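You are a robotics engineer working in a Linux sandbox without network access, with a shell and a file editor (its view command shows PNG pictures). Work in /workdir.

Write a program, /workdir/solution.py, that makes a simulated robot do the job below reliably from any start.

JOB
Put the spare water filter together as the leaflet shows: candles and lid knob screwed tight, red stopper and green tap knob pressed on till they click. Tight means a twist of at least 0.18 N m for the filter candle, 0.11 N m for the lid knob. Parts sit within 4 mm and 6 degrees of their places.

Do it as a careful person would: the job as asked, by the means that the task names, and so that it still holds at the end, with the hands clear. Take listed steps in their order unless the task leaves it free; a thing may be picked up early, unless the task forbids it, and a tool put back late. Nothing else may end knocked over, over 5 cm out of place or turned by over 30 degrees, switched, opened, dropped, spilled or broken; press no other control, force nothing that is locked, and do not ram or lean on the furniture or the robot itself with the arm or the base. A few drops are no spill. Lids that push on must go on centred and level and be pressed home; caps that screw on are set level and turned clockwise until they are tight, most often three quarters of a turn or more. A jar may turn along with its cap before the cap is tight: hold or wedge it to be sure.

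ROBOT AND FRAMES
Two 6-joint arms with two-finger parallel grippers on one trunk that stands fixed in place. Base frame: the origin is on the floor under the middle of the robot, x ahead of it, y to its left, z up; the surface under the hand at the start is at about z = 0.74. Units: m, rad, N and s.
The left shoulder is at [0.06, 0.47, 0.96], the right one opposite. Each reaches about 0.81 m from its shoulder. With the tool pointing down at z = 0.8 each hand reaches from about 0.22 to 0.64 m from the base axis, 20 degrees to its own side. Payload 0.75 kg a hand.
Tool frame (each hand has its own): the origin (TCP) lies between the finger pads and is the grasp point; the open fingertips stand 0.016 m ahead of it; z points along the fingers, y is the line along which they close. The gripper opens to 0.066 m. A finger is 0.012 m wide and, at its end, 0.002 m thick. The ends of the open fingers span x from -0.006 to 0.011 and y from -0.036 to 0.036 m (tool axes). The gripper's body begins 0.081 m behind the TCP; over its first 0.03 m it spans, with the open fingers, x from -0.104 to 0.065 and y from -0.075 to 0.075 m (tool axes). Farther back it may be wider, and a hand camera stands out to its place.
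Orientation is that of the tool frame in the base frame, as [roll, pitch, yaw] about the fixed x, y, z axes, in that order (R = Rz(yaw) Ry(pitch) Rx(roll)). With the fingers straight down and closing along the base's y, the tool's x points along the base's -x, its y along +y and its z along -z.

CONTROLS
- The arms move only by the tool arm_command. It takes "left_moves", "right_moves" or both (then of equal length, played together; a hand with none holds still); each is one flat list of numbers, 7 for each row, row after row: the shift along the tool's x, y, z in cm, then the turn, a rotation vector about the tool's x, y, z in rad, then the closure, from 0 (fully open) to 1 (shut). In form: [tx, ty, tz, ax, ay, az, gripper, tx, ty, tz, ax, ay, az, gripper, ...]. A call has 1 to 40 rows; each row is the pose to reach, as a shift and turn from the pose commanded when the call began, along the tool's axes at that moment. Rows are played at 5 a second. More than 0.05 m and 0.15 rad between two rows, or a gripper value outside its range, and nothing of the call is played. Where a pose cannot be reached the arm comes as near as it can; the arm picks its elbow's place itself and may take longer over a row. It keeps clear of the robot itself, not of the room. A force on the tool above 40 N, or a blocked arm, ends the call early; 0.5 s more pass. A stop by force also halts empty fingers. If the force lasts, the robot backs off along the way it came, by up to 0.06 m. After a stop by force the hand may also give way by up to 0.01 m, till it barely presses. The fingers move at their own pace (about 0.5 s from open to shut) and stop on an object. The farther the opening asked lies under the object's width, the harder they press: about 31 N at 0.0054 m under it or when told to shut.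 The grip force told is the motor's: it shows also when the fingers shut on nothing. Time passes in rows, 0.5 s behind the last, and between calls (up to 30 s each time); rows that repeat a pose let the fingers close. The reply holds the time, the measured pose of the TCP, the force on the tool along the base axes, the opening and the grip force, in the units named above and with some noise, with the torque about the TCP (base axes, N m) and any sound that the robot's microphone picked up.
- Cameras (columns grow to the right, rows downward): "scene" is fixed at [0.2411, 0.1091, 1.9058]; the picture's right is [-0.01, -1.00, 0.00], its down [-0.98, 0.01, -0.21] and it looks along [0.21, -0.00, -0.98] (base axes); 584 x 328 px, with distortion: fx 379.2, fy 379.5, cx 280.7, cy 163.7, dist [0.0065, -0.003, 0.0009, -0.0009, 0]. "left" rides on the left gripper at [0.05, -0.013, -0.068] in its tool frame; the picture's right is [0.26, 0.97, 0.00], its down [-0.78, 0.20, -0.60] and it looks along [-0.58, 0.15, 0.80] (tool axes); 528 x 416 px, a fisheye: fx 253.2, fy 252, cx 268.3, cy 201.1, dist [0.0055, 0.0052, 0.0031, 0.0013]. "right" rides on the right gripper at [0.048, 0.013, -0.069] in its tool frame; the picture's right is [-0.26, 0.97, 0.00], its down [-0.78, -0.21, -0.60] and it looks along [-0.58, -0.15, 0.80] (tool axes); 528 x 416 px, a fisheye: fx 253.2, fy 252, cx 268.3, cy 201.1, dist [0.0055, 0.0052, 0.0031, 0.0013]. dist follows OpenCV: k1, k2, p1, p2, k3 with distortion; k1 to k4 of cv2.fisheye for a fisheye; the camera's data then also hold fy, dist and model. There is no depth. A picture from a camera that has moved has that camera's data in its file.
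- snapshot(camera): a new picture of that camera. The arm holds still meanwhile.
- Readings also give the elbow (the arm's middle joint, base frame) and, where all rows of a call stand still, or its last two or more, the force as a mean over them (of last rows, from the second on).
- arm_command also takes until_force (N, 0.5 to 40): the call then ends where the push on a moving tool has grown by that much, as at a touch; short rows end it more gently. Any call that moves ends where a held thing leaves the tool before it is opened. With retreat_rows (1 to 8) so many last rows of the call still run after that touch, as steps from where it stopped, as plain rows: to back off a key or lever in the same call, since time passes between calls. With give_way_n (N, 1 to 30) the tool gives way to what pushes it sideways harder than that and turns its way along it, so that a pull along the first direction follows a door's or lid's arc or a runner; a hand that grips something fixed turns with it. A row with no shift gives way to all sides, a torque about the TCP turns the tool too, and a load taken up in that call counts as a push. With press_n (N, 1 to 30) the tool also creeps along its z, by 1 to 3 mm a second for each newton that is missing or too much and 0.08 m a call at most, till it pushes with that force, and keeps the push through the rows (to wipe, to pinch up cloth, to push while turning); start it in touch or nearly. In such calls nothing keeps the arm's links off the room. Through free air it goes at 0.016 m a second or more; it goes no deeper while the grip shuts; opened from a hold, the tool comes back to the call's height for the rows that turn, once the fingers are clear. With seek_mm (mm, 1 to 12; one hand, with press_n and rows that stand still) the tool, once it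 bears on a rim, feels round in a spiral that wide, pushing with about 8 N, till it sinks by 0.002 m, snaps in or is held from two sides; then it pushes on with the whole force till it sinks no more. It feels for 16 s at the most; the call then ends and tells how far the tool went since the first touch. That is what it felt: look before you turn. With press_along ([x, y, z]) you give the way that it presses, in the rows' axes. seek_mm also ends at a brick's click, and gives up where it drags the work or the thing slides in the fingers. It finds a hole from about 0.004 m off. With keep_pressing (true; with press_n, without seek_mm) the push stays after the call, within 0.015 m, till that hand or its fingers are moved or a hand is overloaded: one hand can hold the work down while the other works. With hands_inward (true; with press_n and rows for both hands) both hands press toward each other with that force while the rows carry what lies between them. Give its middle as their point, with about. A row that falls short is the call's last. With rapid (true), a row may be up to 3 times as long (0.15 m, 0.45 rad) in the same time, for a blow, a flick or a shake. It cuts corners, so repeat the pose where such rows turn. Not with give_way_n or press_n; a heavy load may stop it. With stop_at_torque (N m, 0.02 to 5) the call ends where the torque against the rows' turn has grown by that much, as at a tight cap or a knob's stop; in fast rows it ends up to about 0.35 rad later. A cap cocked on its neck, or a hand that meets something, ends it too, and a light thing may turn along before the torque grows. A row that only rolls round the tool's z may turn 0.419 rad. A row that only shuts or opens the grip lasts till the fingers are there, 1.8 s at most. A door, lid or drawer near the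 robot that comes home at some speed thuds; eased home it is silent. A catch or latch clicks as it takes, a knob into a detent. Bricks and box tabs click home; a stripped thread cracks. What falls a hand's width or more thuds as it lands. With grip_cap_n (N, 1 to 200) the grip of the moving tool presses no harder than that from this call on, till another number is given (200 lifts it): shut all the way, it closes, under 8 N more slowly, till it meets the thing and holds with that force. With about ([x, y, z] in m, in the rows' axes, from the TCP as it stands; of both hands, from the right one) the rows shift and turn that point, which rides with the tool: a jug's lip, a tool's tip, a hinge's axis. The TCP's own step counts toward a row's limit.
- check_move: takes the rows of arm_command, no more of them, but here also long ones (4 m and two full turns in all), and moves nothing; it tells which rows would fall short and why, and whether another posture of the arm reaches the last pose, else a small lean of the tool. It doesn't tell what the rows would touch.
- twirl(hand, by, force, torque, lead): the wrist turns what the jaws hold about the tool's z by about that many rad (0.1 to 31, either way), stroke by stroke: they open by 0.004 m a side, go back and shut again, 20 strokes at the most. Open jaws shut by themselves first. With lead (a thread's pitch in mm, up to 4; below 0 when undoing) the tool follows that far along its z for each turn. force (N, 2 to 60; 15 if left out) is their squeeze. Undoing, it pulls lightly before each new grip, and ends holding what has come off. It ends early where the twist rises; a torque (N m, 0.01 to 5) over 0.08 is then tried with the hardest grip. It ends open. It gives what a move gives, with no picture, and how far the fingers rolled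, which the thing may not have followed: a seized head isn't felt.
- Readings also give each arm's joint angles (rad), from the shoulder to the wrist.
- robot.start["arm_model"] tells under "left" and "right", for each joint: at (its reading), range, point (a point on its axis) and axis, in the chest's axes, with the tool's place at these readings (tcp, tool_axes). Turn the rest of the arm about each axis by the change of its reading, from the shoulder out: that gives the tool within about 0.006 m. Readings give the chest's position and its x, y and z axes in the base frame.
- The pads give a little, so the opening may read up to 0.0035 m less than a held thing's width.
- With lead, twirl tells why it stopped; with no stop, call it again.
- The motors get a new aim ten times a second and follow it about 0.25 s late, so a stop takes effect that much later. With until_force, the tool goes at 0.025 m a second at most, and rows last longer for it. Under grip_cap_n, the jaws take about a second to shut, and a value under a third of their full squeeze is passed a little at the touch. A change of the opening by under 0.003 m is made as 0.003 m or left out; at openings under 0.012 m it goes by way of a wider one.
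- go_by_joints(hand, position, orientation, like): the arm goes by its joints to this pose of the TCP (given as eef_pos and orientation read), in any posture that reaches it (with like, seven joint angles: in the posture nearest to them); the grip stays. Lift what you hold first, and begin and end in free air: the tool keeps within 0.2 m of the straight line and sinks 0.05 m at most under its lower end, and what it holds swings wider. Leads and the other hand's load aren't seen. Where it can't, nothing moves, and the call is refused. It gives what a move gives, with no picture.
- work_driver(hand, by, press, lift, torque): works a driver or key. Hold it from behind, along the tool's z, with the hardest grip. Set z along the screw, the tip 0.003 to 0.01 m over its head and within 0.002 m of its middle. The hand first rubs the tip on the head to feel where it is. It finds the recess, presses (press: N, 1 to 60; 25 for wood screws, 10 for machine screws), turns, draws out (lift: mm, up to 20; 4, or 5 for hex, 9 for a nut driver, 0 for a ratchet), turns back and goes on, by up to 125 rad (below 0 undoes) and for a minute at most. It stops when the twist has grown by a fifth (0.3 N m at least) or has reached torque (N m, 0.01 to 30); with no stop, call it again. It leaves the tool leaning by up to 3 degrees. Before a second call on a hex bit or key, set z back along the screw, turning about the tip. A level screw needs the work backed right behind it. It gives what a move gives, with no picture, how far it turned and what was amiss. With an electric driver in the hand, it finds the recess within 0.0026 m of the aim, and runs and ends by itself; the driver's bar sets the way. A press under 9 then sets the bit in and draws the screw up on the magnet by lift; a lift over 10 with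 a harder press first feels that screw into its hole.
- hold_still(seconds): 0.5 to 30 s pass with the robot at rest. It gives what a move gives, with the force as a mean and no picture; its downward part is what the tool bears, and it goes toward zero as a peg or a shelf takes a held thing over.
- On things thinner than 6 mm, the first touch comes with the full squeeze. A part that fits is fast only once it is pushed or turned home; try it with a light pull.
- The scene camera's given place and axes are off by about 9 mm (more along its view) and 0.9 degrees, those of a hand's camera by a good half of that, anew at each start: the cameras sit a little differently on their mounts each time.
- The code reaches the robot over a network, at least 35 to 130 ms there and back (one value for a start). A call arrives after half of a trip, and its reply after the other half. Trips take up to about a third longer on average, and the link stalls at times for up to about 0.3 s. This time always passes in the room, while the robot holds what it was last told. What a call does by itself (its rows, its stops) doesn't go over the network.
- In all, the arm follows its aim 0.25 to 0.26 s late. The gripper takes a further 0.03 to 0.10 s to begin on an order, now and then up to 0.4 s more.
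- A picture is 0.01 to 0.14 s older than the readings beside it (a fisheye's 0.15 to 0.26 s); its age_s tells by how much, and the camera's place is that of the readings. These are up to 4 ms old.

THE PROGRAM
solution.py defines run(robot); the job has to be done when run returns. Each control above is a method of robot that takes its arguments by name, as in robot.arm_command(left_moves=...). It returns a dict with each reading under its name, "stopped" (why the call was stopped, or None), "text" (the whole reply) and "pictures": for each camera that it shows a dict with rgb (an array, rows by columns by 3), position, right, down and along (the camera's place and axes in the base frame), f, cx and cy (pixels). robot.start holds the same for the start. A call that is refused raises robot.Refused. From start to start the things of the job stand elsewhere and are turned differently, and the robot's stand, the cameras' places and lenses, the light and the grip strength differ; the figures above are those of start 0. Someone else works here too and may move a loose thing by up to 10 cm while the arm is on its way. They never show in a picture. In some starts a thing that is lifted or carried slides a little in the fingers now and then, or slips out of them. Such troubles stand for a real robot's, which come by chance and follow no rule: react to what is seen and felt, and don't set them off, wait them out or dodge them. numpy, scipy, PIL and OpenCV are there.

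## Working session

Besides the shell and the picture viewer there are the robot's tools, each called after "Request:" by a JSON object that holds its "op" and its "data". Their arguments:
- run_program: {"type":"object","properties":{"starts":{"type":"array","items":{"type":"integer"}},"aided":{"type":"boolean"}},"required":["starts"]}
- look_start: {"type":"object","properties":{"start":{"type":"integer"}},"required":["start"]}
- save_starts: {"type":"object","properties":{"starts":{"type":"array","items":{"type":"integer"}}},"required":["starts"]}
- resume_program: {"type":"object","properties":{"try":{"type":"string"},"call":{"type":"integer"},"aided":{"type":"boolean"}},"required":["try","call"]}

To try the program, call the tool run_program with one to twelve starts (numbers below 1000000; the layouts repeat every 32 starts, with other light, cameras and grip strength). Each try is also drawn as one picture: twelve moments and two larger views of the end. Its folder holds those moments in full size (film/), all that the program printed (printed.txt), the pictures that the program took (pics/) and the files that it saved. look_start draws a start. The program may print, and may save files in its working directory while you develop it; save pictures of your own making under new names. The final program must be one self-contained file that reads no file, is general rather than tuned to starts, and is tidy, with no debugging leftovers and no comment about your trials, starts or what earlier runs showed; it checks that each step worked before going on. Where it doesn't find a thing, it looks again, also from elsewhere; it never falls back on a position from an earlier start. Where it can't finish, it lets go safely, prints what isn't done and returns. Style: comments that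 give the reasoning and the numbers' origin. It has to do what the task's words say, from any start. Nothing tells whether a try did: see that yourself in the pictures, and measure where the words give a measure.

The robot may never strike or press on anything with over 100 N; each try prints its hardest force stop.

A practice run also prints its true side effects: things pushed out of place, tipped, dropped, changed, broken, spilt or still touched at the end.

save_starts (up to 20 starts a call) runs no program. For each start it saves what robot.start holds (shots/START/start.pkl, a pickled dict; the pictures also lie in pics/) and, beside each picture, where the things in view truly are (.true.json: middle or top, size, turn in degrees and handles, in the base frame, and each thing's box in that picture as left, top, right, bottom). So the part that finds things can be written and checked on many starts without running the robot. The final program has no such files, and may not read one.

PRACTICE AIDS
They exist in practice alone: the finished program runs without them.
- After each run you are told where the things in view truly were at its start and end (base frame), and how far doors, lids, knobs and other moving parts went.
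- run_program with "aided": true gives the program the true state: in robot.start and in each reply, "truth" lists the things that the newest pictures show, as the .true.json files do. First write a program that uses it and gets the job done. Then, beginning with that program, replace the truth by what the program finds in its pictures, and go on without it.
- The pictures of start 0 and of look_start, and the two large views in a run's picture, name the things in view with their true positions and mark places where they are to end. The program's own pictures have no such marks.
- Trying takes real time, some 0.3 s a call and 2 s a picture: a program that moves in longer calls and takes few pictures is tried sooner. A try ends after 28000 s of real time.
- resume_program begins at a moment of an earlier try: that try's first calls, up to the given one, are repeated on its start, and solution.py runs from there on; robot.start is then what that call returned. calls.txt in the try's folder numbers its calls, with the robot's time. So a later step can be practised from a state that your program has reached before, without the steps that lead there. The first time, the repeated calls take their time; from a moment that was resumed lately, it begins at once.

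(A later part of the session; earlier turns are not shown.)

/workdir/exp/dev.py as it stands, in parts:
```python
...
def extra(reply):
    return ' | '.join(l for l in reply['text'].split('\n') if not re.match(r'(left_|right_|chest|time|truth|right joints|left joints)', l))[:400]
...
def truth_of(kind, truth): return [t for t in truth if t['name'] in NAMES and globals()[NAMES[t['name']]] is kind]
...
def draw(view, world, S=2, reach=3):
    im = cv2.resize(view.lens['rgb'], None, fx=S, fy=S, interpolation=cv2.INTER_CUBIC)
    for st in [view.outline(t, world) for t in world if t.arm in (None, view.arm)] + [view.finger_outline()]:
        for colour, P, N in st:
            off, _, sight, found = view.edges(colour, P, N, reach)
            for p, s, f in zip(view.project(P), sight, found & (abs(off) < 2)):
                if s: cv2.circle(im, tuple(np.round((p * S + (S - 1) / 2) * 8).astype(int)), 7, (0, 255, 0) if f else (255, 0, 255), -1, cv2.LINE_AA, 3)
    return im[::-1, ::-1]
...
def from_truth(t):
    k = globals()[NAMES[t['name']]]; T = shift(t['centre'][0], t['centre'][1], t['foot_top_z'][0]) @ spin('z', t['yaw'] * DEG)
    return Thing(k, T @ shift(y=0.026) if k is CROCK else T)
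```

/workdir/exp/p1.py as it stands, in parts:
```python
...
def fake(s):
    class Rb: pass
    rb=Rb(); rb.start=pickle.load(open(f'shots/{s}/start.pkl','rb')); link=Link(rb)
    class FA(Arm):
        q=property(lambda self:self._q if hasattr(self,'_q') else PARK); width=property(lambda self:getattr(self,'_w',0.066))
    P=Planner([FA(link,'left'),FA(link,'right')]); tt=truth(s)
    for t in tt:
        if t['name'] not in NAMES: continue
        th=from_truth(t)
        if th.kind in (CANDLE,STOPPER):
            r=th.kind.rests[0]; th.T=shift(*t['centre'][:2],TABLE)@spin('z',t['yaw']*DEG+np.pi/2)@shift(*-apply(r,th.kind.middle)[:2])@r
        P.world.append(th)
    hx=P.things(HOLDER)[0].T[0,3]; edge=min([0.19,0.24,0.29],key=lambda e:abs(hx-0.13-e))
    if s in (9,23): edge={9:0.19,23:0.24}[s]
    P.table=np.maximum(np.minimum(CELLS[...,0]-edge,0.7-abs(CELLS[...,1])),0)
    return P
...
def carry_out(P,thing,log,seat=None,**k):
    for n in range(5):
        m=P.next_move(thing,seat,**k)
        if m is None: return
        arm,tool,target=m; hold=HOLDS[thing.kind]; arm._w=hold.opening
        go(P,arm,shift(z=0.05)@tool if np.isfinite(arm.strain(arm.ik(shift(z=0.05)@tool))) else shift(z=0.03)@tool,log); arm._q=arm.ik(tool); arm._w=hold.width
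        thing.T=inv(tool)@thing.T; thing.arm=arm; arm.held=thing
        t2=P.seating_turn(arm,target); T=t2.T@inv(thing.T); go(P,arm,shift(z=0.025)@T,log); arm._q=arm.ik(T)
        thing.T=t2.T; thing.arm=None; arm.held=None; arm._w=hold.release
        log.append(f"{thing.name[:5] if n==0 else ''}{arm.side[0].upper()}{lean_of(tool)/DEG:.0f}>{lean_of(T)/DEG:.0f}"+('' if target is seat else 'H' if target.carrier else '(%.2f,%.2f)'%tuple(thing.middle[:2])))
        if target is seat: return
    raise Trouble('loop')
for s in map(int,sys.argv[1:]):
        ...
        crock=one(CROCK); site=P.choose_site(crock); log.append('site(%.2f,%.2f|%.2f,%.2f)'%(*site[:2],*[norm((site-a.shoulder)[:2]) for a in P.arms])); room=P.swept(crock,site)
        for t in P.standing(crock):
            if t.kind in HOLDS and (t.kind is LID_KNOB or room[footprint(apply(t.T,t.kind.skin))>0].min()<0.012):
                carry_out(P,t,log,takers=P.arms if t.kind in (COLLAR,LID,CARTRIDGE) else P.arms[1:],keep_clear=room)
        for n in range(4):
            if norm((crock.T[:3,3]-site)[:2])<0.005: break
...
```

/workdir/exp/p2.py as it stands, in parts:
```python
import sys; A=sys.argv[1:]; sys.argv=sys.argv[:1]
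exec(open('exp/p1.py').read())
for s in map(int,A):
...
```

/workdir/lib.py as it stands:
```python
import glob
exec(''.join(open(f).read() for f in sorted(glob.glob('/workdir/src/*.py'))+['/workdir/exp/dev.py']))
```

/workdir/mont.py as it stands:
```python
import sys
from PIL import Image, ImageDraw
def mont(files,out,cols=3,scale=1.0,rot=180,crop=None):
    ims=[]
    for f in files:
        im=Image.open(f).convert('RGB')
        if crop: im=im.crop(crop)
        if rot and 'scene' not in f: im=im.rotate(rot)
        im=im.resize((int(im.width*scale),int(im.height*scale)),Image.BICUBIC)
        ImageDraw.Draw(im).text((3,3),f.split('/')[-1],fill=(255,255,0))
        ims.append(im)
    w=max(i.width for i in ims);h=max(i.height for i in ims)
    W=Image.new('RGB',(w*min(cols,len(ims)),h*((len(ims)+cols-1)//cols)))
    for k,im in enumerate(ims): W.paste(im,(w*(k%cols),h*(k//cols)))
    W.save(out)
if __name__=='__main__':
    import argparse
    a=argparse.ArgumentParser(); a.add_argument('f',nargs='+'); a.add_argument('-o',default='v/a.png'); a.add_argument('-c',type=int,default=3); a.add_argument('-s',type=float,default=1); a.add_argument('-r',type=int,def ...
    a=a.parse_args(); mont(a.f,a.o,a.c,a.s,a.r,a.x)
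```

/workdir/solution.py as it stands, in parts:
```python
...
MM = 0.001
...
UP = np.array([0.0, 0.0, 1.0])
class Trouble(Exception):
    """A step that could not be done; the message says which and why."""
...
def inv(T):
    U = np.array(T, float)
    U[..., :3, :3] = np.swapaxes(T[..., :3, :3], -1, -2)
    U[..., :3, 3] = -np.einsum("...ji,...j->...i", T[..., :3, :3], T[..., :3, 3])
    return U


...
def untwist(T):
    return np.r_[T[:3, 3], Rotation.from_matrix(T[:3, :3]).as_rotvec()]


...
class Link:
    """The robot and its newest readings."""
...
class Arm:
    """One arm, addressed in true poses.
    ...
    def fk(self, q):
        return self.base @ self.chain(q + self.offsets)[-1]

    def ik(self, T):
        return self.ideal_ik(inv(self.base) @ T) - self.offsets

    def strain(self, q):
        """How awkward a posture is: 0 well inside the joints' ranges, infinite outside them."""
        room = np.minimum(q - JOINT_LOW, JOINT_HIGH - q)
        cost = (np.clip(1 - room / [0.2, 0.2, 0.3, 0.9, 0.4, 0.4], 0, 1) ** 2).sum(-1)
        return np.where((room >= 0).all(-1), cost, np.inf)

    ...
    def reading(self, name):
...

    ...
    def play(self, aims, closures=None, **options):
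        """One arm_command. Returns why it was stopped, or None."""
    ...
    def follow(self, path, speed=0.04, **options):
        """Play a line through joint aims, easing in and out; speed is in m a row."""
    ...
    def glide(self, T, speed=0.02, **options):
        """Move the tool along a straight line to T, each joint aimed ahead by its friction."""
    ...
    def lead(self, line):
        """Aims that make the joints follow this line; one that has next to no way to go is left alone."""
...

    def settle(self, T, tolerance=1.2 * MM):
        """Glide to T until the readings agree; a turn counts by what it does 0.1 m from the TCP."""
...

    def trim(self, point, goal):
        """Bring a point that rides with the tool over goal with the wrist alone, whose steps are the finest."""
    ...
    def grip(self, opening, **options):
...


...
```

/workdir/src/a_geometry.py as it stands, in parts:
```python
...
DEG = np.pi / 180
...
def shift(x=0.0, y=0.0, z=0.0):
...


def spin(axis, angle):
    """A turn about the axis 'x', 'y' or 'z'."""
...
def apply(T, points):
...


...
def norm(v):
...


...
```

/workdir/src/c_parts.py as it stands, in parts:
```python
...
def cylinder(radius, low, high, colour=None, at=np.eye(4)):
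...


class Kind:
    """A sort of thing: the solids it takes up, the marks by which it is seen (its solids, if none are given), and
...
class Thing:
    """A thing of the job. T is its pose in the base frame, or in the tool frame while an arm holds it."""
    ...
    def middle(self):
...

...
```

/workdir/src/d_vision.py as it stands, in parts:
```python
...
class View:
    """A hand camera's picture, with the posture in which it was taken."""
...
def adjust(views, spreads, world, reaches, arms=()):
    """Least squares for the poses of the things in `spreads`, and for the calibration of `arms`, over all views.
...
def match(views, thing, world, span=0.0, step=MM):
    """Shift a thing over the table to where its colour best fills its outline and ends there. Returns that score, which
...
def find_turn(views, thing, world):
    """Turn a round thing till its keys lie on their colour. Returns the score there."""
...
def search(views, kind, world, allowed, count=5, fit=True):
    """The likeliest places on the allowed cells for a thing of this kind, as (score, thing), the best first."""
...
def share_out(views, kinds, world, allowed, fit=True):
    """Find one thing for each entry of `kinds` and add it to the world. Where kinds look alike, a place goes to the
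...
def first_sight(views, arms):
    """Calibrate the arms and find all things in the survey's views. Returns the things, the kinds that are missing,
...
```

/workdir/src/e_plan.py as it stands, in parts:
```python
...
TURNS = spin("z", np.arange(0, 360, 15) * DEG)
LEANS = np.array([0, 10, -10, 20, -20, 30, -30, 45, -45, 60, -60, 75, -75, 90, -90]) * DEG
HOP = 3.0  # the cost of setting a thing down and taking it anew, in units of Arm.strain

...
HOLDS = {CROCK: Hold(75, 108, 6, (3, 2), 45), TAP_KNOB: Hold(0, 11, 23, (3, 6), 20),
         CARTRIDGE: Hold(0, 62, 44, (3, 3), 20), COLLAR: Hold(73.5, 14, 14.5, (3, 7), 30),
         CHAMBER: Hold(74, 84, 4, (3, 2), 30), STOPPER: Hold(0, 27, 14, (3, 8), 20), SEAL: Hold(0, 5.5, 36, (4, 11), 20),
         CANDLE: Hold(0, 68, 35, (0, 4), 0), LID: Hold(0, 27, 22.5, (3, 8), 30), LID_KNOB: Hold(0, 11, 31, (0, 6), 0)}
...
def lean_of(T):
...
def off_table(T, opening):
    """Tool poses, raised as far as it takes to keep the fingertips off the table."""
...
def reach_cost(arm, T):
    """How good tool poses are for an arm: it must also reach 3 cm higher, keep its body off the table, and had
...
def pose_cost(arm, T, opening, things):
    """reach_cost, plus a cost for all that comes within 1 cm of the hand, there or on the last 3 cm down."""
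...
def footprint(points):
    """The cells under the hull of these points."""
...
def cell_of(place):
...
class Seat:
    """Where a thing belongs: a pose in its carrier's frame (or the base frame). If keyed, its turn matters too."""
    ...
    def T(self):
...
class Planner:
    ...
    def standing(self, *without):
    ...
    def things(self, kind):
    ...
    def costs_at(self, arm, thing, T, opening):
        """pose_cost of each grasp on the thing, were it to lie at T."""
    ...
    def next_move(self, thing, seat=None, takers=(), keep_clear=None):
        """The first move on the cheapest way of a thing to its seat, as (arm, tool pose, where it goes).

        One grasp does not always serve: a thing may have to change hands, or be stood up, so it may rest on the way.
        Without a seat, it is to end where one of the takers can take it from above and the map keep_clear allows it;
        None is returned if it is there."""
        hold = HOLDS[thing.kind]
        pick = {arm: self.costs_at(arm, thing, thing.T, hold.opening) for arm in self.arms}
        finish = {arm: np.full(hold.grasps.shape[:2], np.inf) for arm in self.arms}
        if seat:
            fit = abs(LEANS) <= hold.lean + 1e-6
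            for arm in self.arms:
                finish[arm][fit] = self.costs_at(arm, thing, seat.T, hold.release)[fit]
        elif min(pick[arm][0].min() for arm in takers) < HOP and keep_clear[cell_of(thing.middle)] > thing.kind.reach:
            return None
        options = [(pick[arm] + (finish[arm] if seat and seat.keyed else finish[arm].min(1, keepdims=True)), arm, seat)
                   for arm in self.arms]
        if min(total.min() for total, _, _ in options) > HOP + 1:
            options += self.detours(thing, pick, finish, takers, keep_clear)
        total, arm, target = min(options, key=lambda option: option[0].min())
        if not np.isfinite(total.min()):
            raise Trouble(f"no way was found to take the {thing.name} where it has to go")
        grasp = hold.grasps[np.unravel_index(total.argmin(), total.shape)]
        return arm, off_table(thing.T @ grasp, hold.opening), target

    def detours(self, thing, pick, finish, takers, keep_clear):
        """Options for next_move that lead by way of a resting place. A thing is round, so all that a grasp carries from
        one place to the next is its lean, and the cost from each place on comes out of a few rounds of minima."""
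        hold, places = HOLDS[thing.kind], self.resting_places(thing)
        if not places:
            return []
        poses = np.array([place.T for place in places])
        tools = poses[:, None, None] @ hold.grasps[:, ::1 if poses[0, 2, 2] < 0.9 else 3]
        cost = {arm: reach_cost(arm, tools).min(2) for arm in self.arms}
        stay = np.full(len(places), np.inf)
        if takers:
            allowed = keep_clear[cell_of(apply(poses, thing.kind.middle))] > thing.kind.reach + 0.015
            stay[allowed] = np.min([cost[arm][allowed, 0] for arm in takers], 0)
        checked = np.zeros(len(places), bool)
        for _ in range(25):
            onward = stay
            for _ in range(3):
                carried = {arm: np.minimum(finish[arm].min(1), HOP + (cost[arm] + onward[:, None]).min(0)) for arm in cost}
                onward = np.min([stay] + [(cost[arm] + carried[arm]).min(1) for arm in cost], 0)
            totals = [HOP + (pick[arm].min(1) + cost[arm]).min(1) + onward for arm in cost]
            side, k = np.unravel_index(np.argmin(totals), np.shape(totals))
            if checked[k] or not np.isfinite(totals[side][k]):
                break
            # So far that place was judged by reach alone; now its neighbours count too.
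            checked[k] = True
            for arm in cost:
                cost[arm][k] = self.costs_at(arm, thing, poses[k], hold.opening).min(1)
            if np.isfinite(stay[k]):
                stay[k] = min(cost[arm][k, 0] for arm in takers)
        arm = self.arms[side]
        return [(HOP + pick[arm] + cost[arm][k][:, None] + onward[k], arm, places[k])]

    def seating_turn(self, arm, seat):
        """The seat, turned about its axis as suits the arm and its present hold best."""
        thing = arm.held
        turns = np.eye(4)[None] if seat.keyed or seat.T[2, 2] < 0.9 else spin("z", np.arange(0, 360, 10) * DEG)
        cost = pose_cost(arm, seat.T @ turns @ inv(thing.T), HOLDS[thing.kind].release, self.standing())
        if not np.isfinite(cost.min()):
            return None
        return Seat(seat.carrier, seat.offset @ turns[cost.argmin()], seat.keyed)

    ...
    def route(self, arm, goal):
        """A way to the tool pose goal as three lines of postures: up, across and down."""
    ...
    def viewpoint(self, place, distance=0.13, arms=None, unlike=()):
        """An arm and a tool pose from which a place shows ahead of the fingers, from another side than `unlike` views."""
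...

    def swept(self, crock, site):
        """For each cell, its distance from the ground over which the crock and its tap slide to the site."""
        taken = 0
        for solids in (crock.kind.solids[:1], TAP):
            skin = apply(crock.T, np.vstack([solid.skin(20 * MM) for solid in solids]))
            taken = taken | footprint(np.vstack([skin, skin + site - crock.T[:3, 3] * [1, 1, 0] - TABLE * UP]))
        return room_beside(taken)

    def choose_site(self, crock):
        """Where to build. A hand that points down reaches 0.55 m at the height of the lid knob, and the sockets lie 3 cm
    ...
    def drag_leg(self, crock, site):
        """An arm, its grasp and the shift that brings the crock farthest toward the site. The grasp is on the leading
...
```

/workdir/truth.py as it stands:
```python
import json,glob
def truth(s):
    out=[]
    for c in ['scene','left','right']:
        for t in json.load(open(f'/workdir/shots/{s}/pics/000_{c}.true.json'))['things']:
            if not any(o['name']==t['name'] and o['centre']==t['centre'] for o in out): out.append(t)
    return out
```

```bash
cd /workdir && python3 - <<'E'
s=open('src/e_plan.py').read()
s=s.replace("LEANS = np.array([0, 10, -10, 20, -20, 30, -30, 45, -45, 60, -60, 75, -75, 90, -90]) * DEG",
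"LEANS = np.r_[0, np.outer([5, 10, 20, 30, 45, 60, 75, 90], [1, -1]).ravel()] * DEG")
s=s.replace("""        elif min(pick[arm][0].min() for arm in takers) < HOP and keep_clear[cell_of(thing.middle)] > thing.kind.reach:
            return None
""","")
s=s.replace("""        Without a seat, it is to end where one of the takers can take it from above and the map keep_clear allows it;
        None is returned if it is there.\"\"\"""","""        Without a seat, it is to end where one of the takers can take it from above and the map keep_clear allows it.\"\"\"""")
s=s.replace("""        cost = {arm: reach_cost(arm, tools).min(2) for arm in self.arms}
""","""        # Of places that are otherwise as good, those half way out from the right shoulder's circle are the roomiest.
        detour = norm(poses[:, :2, 3] - thing.middle[:2])[:, None]
        cost = {arm: reach_cost(arm, tools).min(2) + detour for arm in self.arms}
""").replace("        # Of places that are otherwise as good, those half way out from the right shoulder's circle are the roomiest.\n","")
s=s.replace("cost[arm][k] = self.costs_at(arm, thing, poses[k], hold.opening).min(1)","cost[arm][k] = self.costs_at(arm, thing, poses[k], hold.opening).min(1) + detour[k]")
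s=s.replace('spin("z", np.arange(0, 360, 10) * DEG)\n        cost = pose_cost(arm, seat.T','spin("z", np.arange(0, 360, 5) * DEG)\n        cost = pose_cost(arm, seat.T')
s=s.replace('''    def swept(self, crock, site):''','''    def in_the_way(self, crock, site):
        """The things that must move before the crock is drawn to the site, each with the arms that are to take it
        later and a map of where it may go: those on the crock's way, and those the finished filter would put out of reach."""
        room, stack = self.swept(crock, site), [Thing(STACK, shift(*site))]
        found = []
        for thing in self.standing(crock):
            if thing.kind in HOLDS:
                hold = HOLDS[thing.kind]
                # The lid knob needs the right arm, which alone can point down over the site.
                takers = self.arms if thing.kind in (CARTRIDGE, COLLAR, LID) else self.arms[1:]
                tools = off_table(thing.T @ hold.grasps, hold.opening)
                early = thing.kind in (TAP_KNOB, CARTRIDGE, COLLAR, CHAMBER)
                cost = min(pose_cost(arm, tools, hold.opening, [] if early else stack).min() for arm in takers)
                if room[footprint(apply(thing.T, thing.kind.skin)) > 0].min(initial=1) < 0.012 or cost > 2 * HOP:
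                    aside = np.minimum(room, norm(CELLS - site) - 0.17)
                    found.append((thing, takers, aside * ((CELLS[..., 1] < site[1]) | (len(takers) > 1))))
        return sorted(found, key=lambda entry: entry[0].kind is not LID_KNOB)[::-1]

    def swept(self, crock, site):''')
s=s.replace('''HOP = 3.0''','''STACK = Kind("filter", [cylinder(81, 0, 245)])  # the room that the finished filter takes
HOP = 3.0''')
open('src/e_plan.py','w').write(s)
s=open('exp/p1.py').read()
s=s.replace("P.table=np.maximum(np.minimum(CELLS[...,0]-edge,0.7-abs(CELLS[...,1])),0)","hy=P.things(HOLDER)[0].T[1,3] if s!=23 else -0.385; P.table=np.maximum(np.minimum(CELLS[...,0]-edge,0.65-abs(CELLS[...,1]-hy-0.337)),0)")
s=s.replace("""        for t in P.standing(crock):
            if t.kind in HOLDS and (t.kind is LID_KNOB or room[footprint(apply(t.T,t.kind.skin))>0].min()<0.012):
                carry_out(P,t,log,takers=P.arms if t.kind in (COLLAR,LID,CARTRIDGE) else P.arms[1:],keep_clear=room)
""","""        for n in range(9):
            w=P.in_the_way(crock,site)
            if not w: break
            carry_out(P,w[0][0],log,takers=w[0][1],keep_clear=w[0][2])
""").replace("        if target is seat: return\n","        if target is seat or seat is None: return\n")
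open('exp/p1.py','w').write(s)
E
(python3 exp/p1.py 0 1 2 3 4 5 6 7 > v/o1.txt &  python3 exp/p1.py 8 9 10 11 12 13 29 30 > v/o2.txt; wait); cat v/o1.txt v/o2.txt
```

```text
0 2s site(0.38,-0.06|0.62,0.52) candlR2>2(0.35,-0.04) candlR46>45H !!! Trouble no way was found to take the stopper where it has to go
1 5s site(0.35,-0.08|0.62,0.48) lid kL0>0(0.28,0.04) dragr0:0.16 tap kR10>10 cartrL10>10 collaL0>0 upperR10>10 !!! Trouble no way was found to take the stopper where it has to go
2 14s site(0.35,-0.07|0.61,0.49) candlR16>75H lid kL0>0(0.28,0.04) lid kR0>0(0.44,-0.26) dragr10:0.22 tap kR5>5 cartrL10>10 collaL0>0 upperR0>0 stoppR37>60H R5>5 sealR10>10 sealR30>30(0.36,-0.24) R10>10 candlR46>45H R0>0 candlR0>0 lidL20>20 lid kR0>0
3 15s site(0.29,-0.06|0.57,0.47) candlR16>75H lid kL0>0(0.26,0.02) lid kR0>0(0.40,-0.36) dragr0:0.12 tap kR5>5 cartrL0>0 collaL0>0 upperR0>0 stoppR37>60H R5>5 sealR10>10 sealR10>10 candlR0>0 candlR32>60H R0>0 lidL10>10 lid kR0>0
4 9s site(0.35,-0.06|0.61,0.50) candlR46>45H tap kR0>0(0.58,-0.28) lid kL0>0(0.34,0.02) lid kR5>5(0.24,-0.24) dragl20:0.22 tap kR0>0 cartrL10>10 collaL0>0 upperR0>0 stoppR37>60H R5>5 sealR10>10 !!! Trouble no way was found to take the seal where it has to go
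5 14s site(0.35,-0.08|0.62,0.48) tap kR0>0(0.54,-0.20) lid kL0>0(0.32,0.02) lid kR0>0(0.52,-0.26) dragr5:0.19 tap kR0>0 cartrL10>10 collaL0>0 upperR0>0 stoppR37>60H R5>5 sealR10>10 sealR10>10 candlR2>2(0.50,-0.37) R46>45H R0>0 candlR32>60H R0>0 lidL30>30 lid kR0>0
6 15s site(0.36,-0.10|0.65,0.47) lid kL0>0(0.26,0.04) dragl30:0.21 tap kR0>0 cartrL20>20 collaL0>0 upperR0>0 stoppR7>7(0.50,-0.55) R37>60H R5>5 sealR10>10 sealL20>20(0.34,0.06) R10>10 candlR2>2(0.42,-0.51) R46>45H R0>0 candlR46>45H R0>0 lidL30>30 lid kR0>0
7 14s site(0.38,-0.10|0.65,0.49) tap kR5>5(0.34,-0.30) lid kL0>0(0.36,0.02) dragr10:0.20 tap kR5>5 cartrL20>20 collaL5>5 upperR20>20 stoppR7>7(0.60,-0.37) R37>60H R5>5 sealR10>10 sealR10>10 candlR32>60H R0>0 candlR16>75H R0>0 lidL30>30 via lid kR45>45(0.52,-0.16) R0>0
8 0s site(0.35,-0.08|0.62,0.48) !!! Trouble no way was found to take the stopper where it has to go
9 1s site(0.35,-0.08|0.62,0.48) candlR46>45H !!! Trouble no way was found to take the stopper where it has to go
10 5s site(0.29,-0.06|0.57,0.47) lid kL0>0(0.28,0.04) lid kR0>0(0.36,-0.26) dragr0:0.16 tap kR0>0 cartrL0>0 collaL0>0 upperR20>20 !!! Trouble no way was found to take the stopper where it has to go
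11 16s site(0.35,-0.11|0.65,0.46) lid kL0>0(0.28,-0.04) lid kR5>5(0.28,-0.32) dragr0:0.15 tap kR5>5 cartrL20>20 collaL5>5 upperR0>0 stoppR37>60H R5>5 sealR10>10 sealR30>30(0.60,-0.30) R10>10 candlR2>2(0.42,-0.30) R46>45H R0>0 candlR46>45H R0>0 lidR10>10 lid kR0>0
12 15s site(0.29,-0.06|0.57,0.47) candlR32>60H tap kR5>5(0.26,-0.26) lid kL5>5(0.30,0.02) lid kR0>0(0.48,-0.38) dragr0:0.21 tap kR5>5 cartrL0>0 collaL0>0 upperR0>0 stoppR7>7(0.57,-0.48) R37>60H R10>10 sealR10>10 sealR10>10 candlR46>45H R0>0 candlR0>0 lidL10>10 lid kR0>0
13 15s site(0.35,-0.08|0.62,0.48) candlR46>45H lid kL0>0(0.32,0.02) lid kR0>0(0.50,-0.22) dragr5:0.20 tap kR5>5 cartrL10>10 collaL0>0 upperR0>0 stoppR7>7(0.53,-0.30) R37>60H R5>5 sealR10>10 sealR45>45(0.60,-0.34) R10>10 candlR0>0 candlR2>2(0.50,-0.40) R46>45H R0>0 lidL30>30 lid kR0>0
29 15s site(0.32,-0.07|0.60,0.48) candlR32>60H lid kL0>0(0.28,0.04) lid kR0>0(0.38,-0.28) dragr0:0.17 tap kR5>5 cartrL10>10 collaL0>0 upperR0>0 stoppR7>7(0.46,-0.44) R37>60H R5>5 sealR10>10 sealR10>10 candlR32>60H R0>0 candlR0>0 lidL20>20 lid kR0>0
30 11s site(0.32,-0.06|0.60,0.48) lid kL0>0(0.28,0.04) lid kR0>0(0.46,-0.34) dragr0:0.09 tap kR10>10 cartrL5>5 collaL0>0 upperR0>0 stoppR7>7(0.32,-0.51) R37>60H R5>5 sealR10>10 sealR10>10 !!! Trouble no way was found to take the candle where it has to go
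```

```bash
cd /workdir && cat > src/f_hands.py <<'E'


# ----------------------------------------------------------------------------
# Looking, taking and setting down
# ----------------------------------------------------------------------------

# Tool places (x, y, z), yaws and leans from which the right hand's camera sees its half of the table from all sides; the
# left hand takes the mirror image. They differ in every joint, which is what shows the joints' offsets.
SURVEY = [(0.24, -0.50, 0.99, -0.2, 0.0), (0.46, -0.56, 0.96, 1.5, 0.0), (0.50, -0.38, 0.98, -0.5, -0.1),
          (0.42, -0.30, 0.96, 0.9, 0.45), (0.30, -0.28, 1.08, 0.5, -0.25), (0.20, -0.22, 0.98, 0.0, 0.1),
          (0.27, -0.06, 0.98, 1.0, 0.0), (0.43, -0.10, 0.98, -1.2, -0.1), (0.44, -0.13, 0.97, 2.5, -0.2)]
SEEN = 0.22  # the least score of match() that shows a thing to be there
# Freedoms for adjust(): a thing that was seen before, and one in the hand, which the pads centre and square up.
NEARBY = np.array([5 * MM, 5 * MM, 1 * MM, 0.01, 0.01, 0.05])
IN_HAND = np.array([2 * MM, 1 * MM, 1 * MM, 0.02, 0.05, 0.03])


class Mishap(Exception):
    """Something went otherwise than planned; the step is begun anew."""


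class Hands(Planner):
    def __init__(self, robot):
        self.link = Link(robot)
        super().__init__([Arm(self.link, side) for side in ("left", "right")])

    # Moving

    def travel(self, arm, T):
        """Take the tool to T, with the other arm out of the way."""
        for other in self.arms:
            if other is not arm:
                self.park(other)
        self.go(arm, T)
        arm.settle(T, 2 * MM)

    def park(self, arm):
        if abs(arm.q - PARK).max() > 0.1:
            self.go(arm, arm.fk(PARK))

    def go(self, arm, T):
        for line, speed in zip(self.route(arm, T), (0.025, 0.04, 0.02)):
            stopped = len(line) and arm.follow(arm.lead(line), speed)
            if stopped:
                raise Mishap(f"the {arm.side} arm was stopped: {stopped}")

    def lower(self, arm, T, force=6):
        """Glide down to T, or till something bears. Returns how far above T the tool stays."""
        for _ in range(3):
            before = arm.tool[2, 3]
            # Friction in the joints can set the stop off in free air, so a stop counts only if a second try gains nothing.
            if not arm.glide(T, until_force=force) or before - arm.tool[2, 3] < 1.5 * MM:
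                break
        return arm.tool[2, 3] - T[2, 3]

    def above(self, arm, T, height):
        """T raised by that height, or by as much of it as the arm reaches."""
        raised = shift(z=np.linspace(height, 0, 6)) @ T
        return raised[np.argmax(np.isfinite(arm.strain(arm.ik(raised))))]

    # Looking

    def look(self, arm):
        arm.play(arm.aim[None])  # the picture is older than the readings, so the arm has to be at rest before it
        return View(arm, self.link.call("snapshot", camera=arm.side)["pictures"][arm.side])

    def survey(self):
        views = []
        for arm in self.arms:
            arm.follow([PARK])
        for arm in self.arms:
            for x, y, z, yaw, lean in SURVEY:
                arm.follow([arm.ik(shift(x, y * arm.sign, z) @ spin("z", yaw * arm.sign) @ spin("y", np.pi - lean))])
                views.append(self.look(arm))
            arm.follow([arm.ik(shift(0.35, -0.3 * arm.sign, 1.05) @ spin("y", np.pi)), PARK])
        self.world, self.missing, self.table = first_sight(views, self.arms)
        self.calibration_views = views

    def sighted(self, thing, views, freedom=NEARBY, span=9 * MM):
        """Refit a thing near where it is believed to be. If it does not show there, the belief is left as it was."""
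        before = thing.T
        if span:
            match(views, thing, self.world, span, span / 4)
        adjust(views, {thing: freedom}, self.world, (8, 5, 3, 2))
        thing.score = match(views, thing, self.world)
        if thing.score < SEEN:
            thing.T = before
        return thing.score >= SEEN

    def views_of(self, place, count, distance=0.13):
        views = []
        for _ in range(count):
            choice = self.viewpoint(place, distance, unlike=views)
            if choice:
                self.travel(*choice)
                views.append(self.look(choice[0]))
        return views

    def find_again(self, thing):
        """Look for a thing that is not where it was believed to be: near there first, then over the whole table."""
        last = thing.middle * [1, 1, 0] + TABLE * UP
        self.world.remove(thing)
        views = self.views_of(last + 0.01 * UP, 3, 0.17)
        found = list(self.world)
        if share_out(views, [thing.kind], found, (self.table > 5 * MM) & (norm(CELLS - last) < 0.2)):
            self.world.append(thing)
            raise Trouble(f"the {thing.name} is not to be found")
        thing.T, thing.marks = found[-1].T, thing.kind.marks
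        self.world.append(thing)

    # Taking and setting down

    def take(self, arm, thing, tool):
        hold, grasp = HOLDS[thing.kind], inv(thing.T) @ tool
        arm.grip(hold.opening)
        self.travel(arm, self.above(arm, tool, 0.05))
        if not self.sighted(thing, [self.look(arm)]):
            self.find_again(thing)
            raise Mishap(f"the {thing.name} had been moved")
        tool = off_table(thing.T @ grasp, hold.opening)
        arm.settle(shift(z=0.025) @ tool)
        if self.lower(arm, shift(z=3 * MM) @ tool) > 4 * MM:
            raise Mishap(f"the hand met something on its way to the {thing.name}")
        arm.settle(tool)
        arm.grip(0)
        if not -6 * MM < arm.width - hold.width < 4 * MM:
            arm.grip(hold.opening)
            raise Mishap(f"the fingers did not close on the {thing.name}")
        thing.T, thing.arm, arm.held = inv(arm.tool) @ thing.T, arm, thing
        # The pads bring the place that they hold to the middle between them.
        thing.T = shift(y=-apply(thing.T, grasp[:3, 3])[1]) @ thing.T

    def let_go(self, arm, opening=None):
        thing = arm.held
        thing.T, thing.arm, arm.held = arm.tool @ thing.T, None, None
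        arm.grip(opening or HOLDS[thing.kind].release)

    def hover(self, arm, seat, height, rounds=3):
        """Hold the thing at that height over its seat, judging both by eye in the same picture."""
        thing = arm.held
        for _ in range(rounds):
            view = self.look(arm)
            if not self.sighted(thing, [view], IN_HAND, span=0):
                raise Mishap(f"the {thing.name} is not in the hand")
            if seat.carrier and not self.sighted(seat.carrier, [view], span=0):
                raise Mishap(f"the {seat.carrier.name} is not where it was")
            goal = shift(z=height) @ seat.T
            miss = untwist(inv(goal) @ arm.tool @ thing.T)
            if norm(miss[:2]) < 0.7 * MM and abs(miss[2]) < 2 * MM and norm(miss[3:5]) < 1.5 * DEG:
                break
            arm.settle(goal @ inv(thing.T))
            arm.trim(thing.T[:3, 3], goal[:3, 3])

    def bring(self, arm, seat, height):
        """Carry the held thing to a place over its seat. Returns the seat as turned to suit the hand."""
        turned = self.seating_turn(arm, seat)
        if turned is None:
            raise Mishap(f"the {arm.held.name} lies awkwardly in the hand")
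        self.travel(arm, shift(z=height) @ turned.T @ inv(arm.held.T))
        return turned

    def set_down(self, arm, place):
        thing = arm.held
        place = self.bring(arm, place, 0.025)
        self.hover(arm, place, 0.012 if place.carrier else 0.025, 3 if place.carrier else 1)
        self.lower(arm, shift(z=-1 * MM) @ place.T @ inv(thing.T), 4)
        self.let_go(arm)
        thing.T = place.T
E
cat > src/g_job.py <<'E'


# ----------------------------------------------------------------------------
# The job
# ----------------------------------------------------------------------------

class Job(Hands):
    def one(self, kind):
        return self.things(kind)[0]

    def move(self, thing, seat=None, **goal):
        """Make the next move of a thing. Returns the arm if that now holds it ready for its seat."""
        arm, tool, target = self.next_move(thing, seat, **goal)
        self.take(arm, thing, tool)
        if target is seat:
            return arm
        self.set_down(arm, target)
        return None

    def clear_the_way(self):
        crock = self.one(CROCK)
        self.site = self.choose_site(crock)
        for _ in range(14):
            hindrances = self.in_the_way(crock, self.site)
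            if not hindrances:
                return
            thing, takers, allowed = hindrances[0]
            self.move(thing, takers=takers, keep_clear=allowed)

    def draw_crock(self):
        crock = self.one(CROCK)
        for _ in range(4):
            if norm((crock.T[:3, 3] - self.site)[:2]) < 0.012:
                return
            arm, tool, leg = self.drag_leg(crock, self.site)
            self.take(arm, crock, tool)
            start, sag = arm.tool, arm.sag
            for share in np.r_[np.linspace(0, 1, int(norm(leg) / 0.04) + 2)[1:], 1]:
                arm.glide(shift(*leg * share) @ start, 0.01)
            arm.follow([arm.q + sag], 0.01)
            self.let_go(arm, HOLDS[CROCK].opening)
            crock.T = upright(crock.T)
            arm.glide(self.above(arm, arm.tool, 0.04))
            views = self.views_of(crock.middle + 0.06 * UP, 2)
            self.sighted(crock, views, ON_TABLE, 0.03)
            find_turn(views, crock, self.world)
            self.sighted(crock, views, ON_TABLE, 0)


def upright(T):
    return shift(*T[:2, 3], TABLE) @ spin("z", np.arctan2(T[1, 0], T[0, 0]))
E
cat > exp/devjob.py <<'E'


# ---- dev wrapper: logging and checkpoints
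import os, time, traceback
KINDS = {k.name: k for k in (CROCK, CHAMBER, LID, COLLAR, CARTRIDGE, SEAL, TAP_KNOB, LID_KNOB, STOPPER, CANDLE, HOLDER, LEAFLET)}
LOG = open('log.txt', 'w'); CALLS = [0]; VIEWS = []
def log(*a): print(f'[{CALLS[0]}]', *a, file=LOG, flush=True)
_call = Link.call
def call(self, control, **k):
    r = _call(self, control, **k); CALLS[0] += 1
    if r.get('stopped') or re.search('click|crack|thud|hear|sound', r['text']) or control in ('twirl',) or 'seek_mm' in k: log('   >>', control, {a: b for a, b in k.items() if 'moves' not in a}, extra(r))
    return r
Link.call = call
def state_of(job):
    return dict(arms=[{k: v for k, v in a.__dict__.items() if k not in ('link', 'held')} for a in job.arms], calls=CALLS[0],
                things=[(t.name, {k: v for k, v in t.__dict__.items() if k not in ('kind', 'arm', 'marks')}, t.arm and t.arm.side, len(t.marks) > len(t.kind.marks)) for t in job.world],
                rest={k: v for k, v in job.__dict__.items() if k in ('table', 'site')})
def restore(job, s):
    for a, d in zip(job.arms, s['arms']): a.__dict__.update(d); a.held = None
    job.world = []; job.__dict__.update(s['rest']); job.missing = []
    for n, d, side, keyed in s['things']:
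        t = Thing(KINDS[n], d['T']); t.__dict__.update(d); job.world.append(t)
        if keyed: t.marks = t.kind.marks + t.kind.keys
        if side: t.arm = [a for a in job.arms if a.side == side][0]; t.arm.held = t
def checkpoint(job, name):
    pickle.dump(state_of(job), open(f'ck_{name}.pkl', 'wb')); log('CHECKPOINT', name, f't={job.link.reply["time"]:.0f}')
def resume(job, path):
    s = pickle.load(open('/workdir/runs/' + path, 'rb')); restore(job, s); CALLS[0] = s['calls']
def where(job, thing):
    T = thing.T if thing.arm is None else thing.arm.tool @ thing.T
    return miss(thing, job.link.reply['truth'], T) if 'truth' in job.link.reply else thing.name
_look = Hands.look
def look(self, arm):
    v = _look(self, arm); VIEWS.append(v)
    pickle.dump((arm.side, v.lens, arm.width, state_of(self), self.link.reply.get('truth')), open(f'view_{CALLS[0]:04d}.pkl', 'wb')); v.n = CALLS[0]
    return v
Hands.look = look
_sighted = Hands.sighted
def sighted(self, thing, views, *a, **k):
    before = thing.T; r = _sighted(self, thing, views, *a, **k); d = inv(before) @ thing.T
    log(f'  saw {"held " if thing.arm else ""}{where(self, thing)} score {thing.score:.2f} moved {norm(thing.middle - apply(before, thing.kind.middle)) / MM:.1f}/{norm(untwist(d)[3:]) / DEG:.1f}')
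    if views: cv2.imwrite(f'v_{views[-1].n:04d}.jpg', draw(views[-1], self.world, 1.5)[..., ::-1])
    return r
Hands.sighted = sighted
def traced(name, show=lambda self, r, *a, **k: ''):
    f = getattr(Job, name)
    def g(self, *a, **k):
        t = time.time(); r = f(self, *a, **k); log(f' {name} {show(self, r, *a, **k)} ({time.time() - t:.0f}s)'); return r
    setattr(Job, name, g)
traced('next_move', lambda s, r, t, *a, **k: f'{t.name} {r[0].side} lean {lean_of(r[1]) / DEG:.0f} -> {r[2].carrier and r[2].carrier.name} {r[2].T[:3, 3].round(3)}')
traced('take', lambda s, r, arm, t, tool: f'{t.name} width {arm.width / MM:.1f} tool miss {((arm.tool[:3, 3] - tool[:3, 3]) / MM).round(1)}')
traced('lower', lambda s, r, arm, *a, **k: f'{r / MM:.1f} F {arm.reading("wrist_force")}')
traced('set_down', lambda s, r, arm, p: '')
traced('drag_leg', lambda s, r, *a: f'{r[0].side} {r[2]}')
def rel(job, thing, carrier):
    """true place of thing's middle in the carrier's true frame, mm"""
    tt = job.link.reply['truth']; T = thing.T if thing.arm is None else thing.arm.tool @ thing.T; m = apply(T, thing.kind.middle)
    a = truth_of(thing.kind, tt); c = truth_of(carrier.kind, tt)
    if not a or not c: return 'no truth'
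    a = min(a, key=lambda t: norm(m - t['centre'])); C = from_truth(c[0]).T
    return f"{thing.name} in {carrier.name}: {(apply(inv(C), a['centre']) / MM).round(1)} foot {a['foot_top_z']} tilt {a['tilt']} yaw {a['yaw']}/{c[0]['yaw']}"
E
cat > exp/e8.py <<'E'
def run(robot):
    job = Job(robot)
    try:
        job.survey(); log(' | '.join(where(job, t) for t in job.world), [k.name for k in job.missing]); checkpoint(job, 'survey')
        job.clear_the_way(); log('site', job.site); checkpoint(job, 'cleared')
        job.draw_crock(); checkpoint(job, 'drawn')
        knob, crock = job.one(TAP_KNOB), job.one(CROCK); seat = Seat(crock, PEG)
        arm = job.move(knob, seat) or job.move(knob, seat)
        seat = job.bring(arm, seat, 0.03); job.hover(arm, seat, 0.014); log(rel(job, knob, crock)); checkpoint(job, 'tap_hover')
        job.lower(arm, seat.T @ inv(knob.T)); log(rel(job, knob, crock))
        for k in range(6):
            arm.follow(arm.ik(shift(z=-0.0015) @ arm.fk(arm.aim))[None]); log(k, rel(job, knob, crock), (arm.tool @ knob.T)[2, 3] - seat.T[2, 3], arm.reading('wrist_force'))
            if job.link.sounds: break
        job.let_go(arm); arm.glide(shift(z=0.04) @ arm.tool); job.look(arm); log(rel(job, knob, crock))
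    except Exception: log(traceback.format_exc())
E
cat > mk.sh <<'E'
#!/bin/bash
# mk.sh exp/eN.py : dev build ; mk.sh : final build
cd /workdir; if [ -n "$1" ]; then cat src/*.py exp/dev.py exp/devjob.py "$1" > solution.py; else cat src/*.py > solution.py; fi; python3 -m py_compile solution.py
E
chmod +x mk.sh; ./mk.sh exp/e8.py
```

```text
(no output)
```

Request:
{"op": "run_program", "data": {"starts": [3,13], "aided": true}}

```text
start 3: the program ran to its end; ended at 148 s after 82 calls; force stops 0; side effects: wf candle0 is still touched; picture: runs/011_start3/film.png
truly, at the start (base frame, m): filter crock middle [0.433, -0.043, 0.8], turned 86.0 degrees; mineral cartridge middle [0.353, 0.294, 0.778], turned 121.0 degrees; filter collar middle [0.498, 0.186, 0.75], turned -95.0 degrees; upper chamber middle [0.49, -0.25, 0.787], turned -90.0 degrees; filter lid middle [0.305, 0.137, 0.762], turned -92.0 degrees; candle seal middle [0.422, -0.502, 0.745], turned -89.0 degrees; candle seal middle [0.619, -0.276, 0.745], turned -97.0 degrees; tap knob middle [0.37, -0.178, 0.75], turned -56.0 degrees; blanking stopper middle [0.566, -0.343, 0.749], turned 1.0 degrees; lid knob middle [0.559, 0.394, 0.751], turned -118.0 degrees; filter candle middle [0.315, -0.209, 0.757], turned 11.0 degrees; filter candle middle [0.472, -0.397, 0.757], turned 135.0 degrees; candle holder middle [0.32, -0.385, 0.748], turned -90.0 degrees
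truly, at the end (base frame, m): filter crock middle [0.433, -0.043, 0.8], turned 86.0 degrees; mineral cartridge middle [0.353, 0.294, 0.778], turned 121.0 degrees; filter collar middle [0.498, 0.186, 0.75], turned -95.0 degrees; upper chamber middle [0.49, -0.25, 0.787], turned -90.0 degrees; filter lid middle [0.305, 0.137, 0.762], turned -92.0 degrees; candle seal middle [0.422, -0.502, 0.745], turned -89.0 degrees; candle seal middle [0.619, -0.276, 0.745], turned -97.0 degrees; tap knob middle [0.37, -0.178, 0.75], turned -56.0 degrees; blanking stopper middle [0.566, -0.343, 0.749], turned 1.0 degrees; lid knob middle [0.559, 0.394, 0.751], turned -118.0 degrees; filter candle middle [0.318, -0.321, 0.814], turned 133.0 degrees; filter candle middle [0.472, -0.397, 0.757], turned 135.0 degrees; candle holder middle [0.32, -0.385, 0.748], turned -90.0 degrees

start 13: the program ran to its end; ended at 131 s after 73 calls; force stops 0; side effects: none; picture: runs/011_start13/film.png
truly, at the start (base frame, m): filter crock middle [0.518, -0.043, 0.8], turned -96.0 degrees; mineral cartridge middle [0.471, 0.314, 0.778], turned -141.0 degrees; filter collar middle [0.544, 0.17, 0.75], turned 85.0 degrees; upper chamber middle [0.629, -0.271, 0.787], turned 6.0 degrees; filter lid middle [0.347, 0.154, 0.762], turned -88.0 degrees; candle seal middle [0.536, -0.402, 0.745], turned 77.0 degrees; candle seal middle [0.76, -0.344, 0.745], turned -103.0 degrees; tap knob middle [0.298, -0.533, 0.75], turned -171.0 degrees; blanking stopper middle [0.472, -0.304, 0.749], turned -146.0 degrees; lid knob middle [0.542, 0.387, 0.751], turned -19.0 degrees; filter candle middle [0.437, -0.186, 0.757], turned 93.0 degrees; filter candle middle [0.452,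 -0.366, 0.757], turned 106.0 degrees; candle holder middle [0.37, -0.385, 0.748], turned -90.0 degrees
truly, at the end (base frame, m): filter crock middle [0.518, -0.043, 0.8], turned -96.0 degrees; mineral cartridge middle [0.471, 0.314, 0.778], turned -141.0 degrees; filter collar middle [0.544, 0.17, 0.75], turned 85.0 degrees; upper chamber middle [0.629, -0.271, 0.787], turned 6.0 degrees; filter lid middle [0.347, 0.154, 0.762], turned -88.0 degrees; candle seal middle [0.536, -0.402, 0.745], turned 77.0 degrees; candle seal middle [0.76, -0.344, 0.745], turned -103.0 degrees; tap knob middle [0.298, -0.533, 0.75], turned -171.0 degrees; blanking stopper middle [0.472, -0.304, 0.749], turned -146.0 degrees; lid knob middle [0.542, 0.387, 0.751], turned -19.0 degrees; filter candle middle [0.437, -0.186, 0.757], turned 93.0 degrees; filter candle middle [0.452, -0.366, 0.757], turned 106.0 degrees; candle holder middle [0.37, -0.385, 0.748], turned -90.0 degrees
```

```bash
cd /workdir && cat > lg.sh <<'E'
#!/bin/bash
# lg.sh RUN [tail lines]
for d in /workdir/runs/$1*; do echo "== $(basename $d)"; grep -v '^  *\^\|^    \|File "/.*in g$' $d/log.txt | tail -n ${2:-40} | cut -c1-${3:-220}; done
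E
chmod +x lg.sh; ./lg.sh 011; ls runs/011_start3/*.jpg runs/011_start13/*.jpg
```

```text
== 011_start13
[64] collar 0.9 -4.6 0.1 | lid 0.8 -3.0 -0.3 | upper chamber -1.7 -5.9 0.6 yaw -5.5 | crock -1.2 -4.4 0.1 yaw -0.5 | leaflet: no truth | cartridge 1.8 -3.3 0.1 | stopper -2.6 -4.3 -0.1 tilt 97/97 | candle -2.0 -4.2 0.1 t
[64] CHECKPOINT survey t=104
[64]  next_move candle right lean 46 -> holder [ 0.367 -0.327  0.748] (0s)
[69]   saw candle 2.5 -4.2 -0.1 tilt 91/91 score 0.66 moved 4.5/0.5
[73]  lower 5.0 F [-0.7, -1.9, 1.9] (1s)
[73] Traceback (most recent call last):
  File "solution.py", line 1673, in run
  File "solution.py", line 1522, in clear_the_way
  File "solution.py", line 1508, in move
  File "solution.py", line 1655, in g
  File "solution.py", line 1449, in take
<run_path>.Mishap: the hand met something on its way to the candle

== 011_start3
[64] collar -0.8 2.1 -0.1 | lid -0.6 1.6 -0.3 | upper chamber 2.3 1.8 0.7 yaw 90.4 | leaflet: no truth | crock 1.0 1.7 -0.1 yaw -0.1 | cartridge -1.2 2.4 0.3 | tap knob 1.8 1.5 -0.9 | candle 2.4 1.1 0.3 tilt 92/91 | stop
[64] CHECKPOINT survey t=105
[64]  next_move candle right lean 17 -> holder [ 0.322 -0.322  0.748] (0s)
[69]   saw candle 1.6 0.0 -1.3 tilt 92/92 score 0.35 moved 2.4/0.6
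[74]  lower 2.2 F [-1.1, -0.2, 1.6] (1s)
[76]  take candle width 31.3 tool miss [ 0.2 -1.8 -2.7] (19s)
[82]   saw held candle 3.0 -0.5 1.8 tilt 3/1 score 0.37 moved 1.8/3.0
[82]   saw holder 2.8 0.7 0.1 yaw 0.5 score 0.00 moved 0.0/0.0
[82] Traceback (most recent call last):
  File "solution.py", line 1673, in run
  File "solution.py", line 1522, in clear_the_way
  File "solution.py", line 1511, in move
  File "solution.py", line 1655, in g
  File "solution.py", line 1491, in set_down
  File "solution.py", line 1472, in hover
<run_path>.Mishap: the holder is not where it was

runs/011_start13/v_0069.jpg
runs/011_start3/v_0069.jpg
runs/011_start3/v_0082.jpg
```

```bash
cd /workdir && python3 mont.py runs/011_start13/v_0069.jpg runs/011_start3/v_0069.jpg runs/011_start3/v_0082.jpg -o v/a.png -c 3 -s 0.7; tail -8 runs/011_start13/calls.txt | cut -c1-250
```

```text
66 124.1 s arm_command
67 126.1 s arm_command
68 126.9 s arm_command
69 126.9 s snapshot
70 128.0 s arm_command
71 129.0 s arm_command
72 129.8 s arm_command
73 131.4 s arm_command
```

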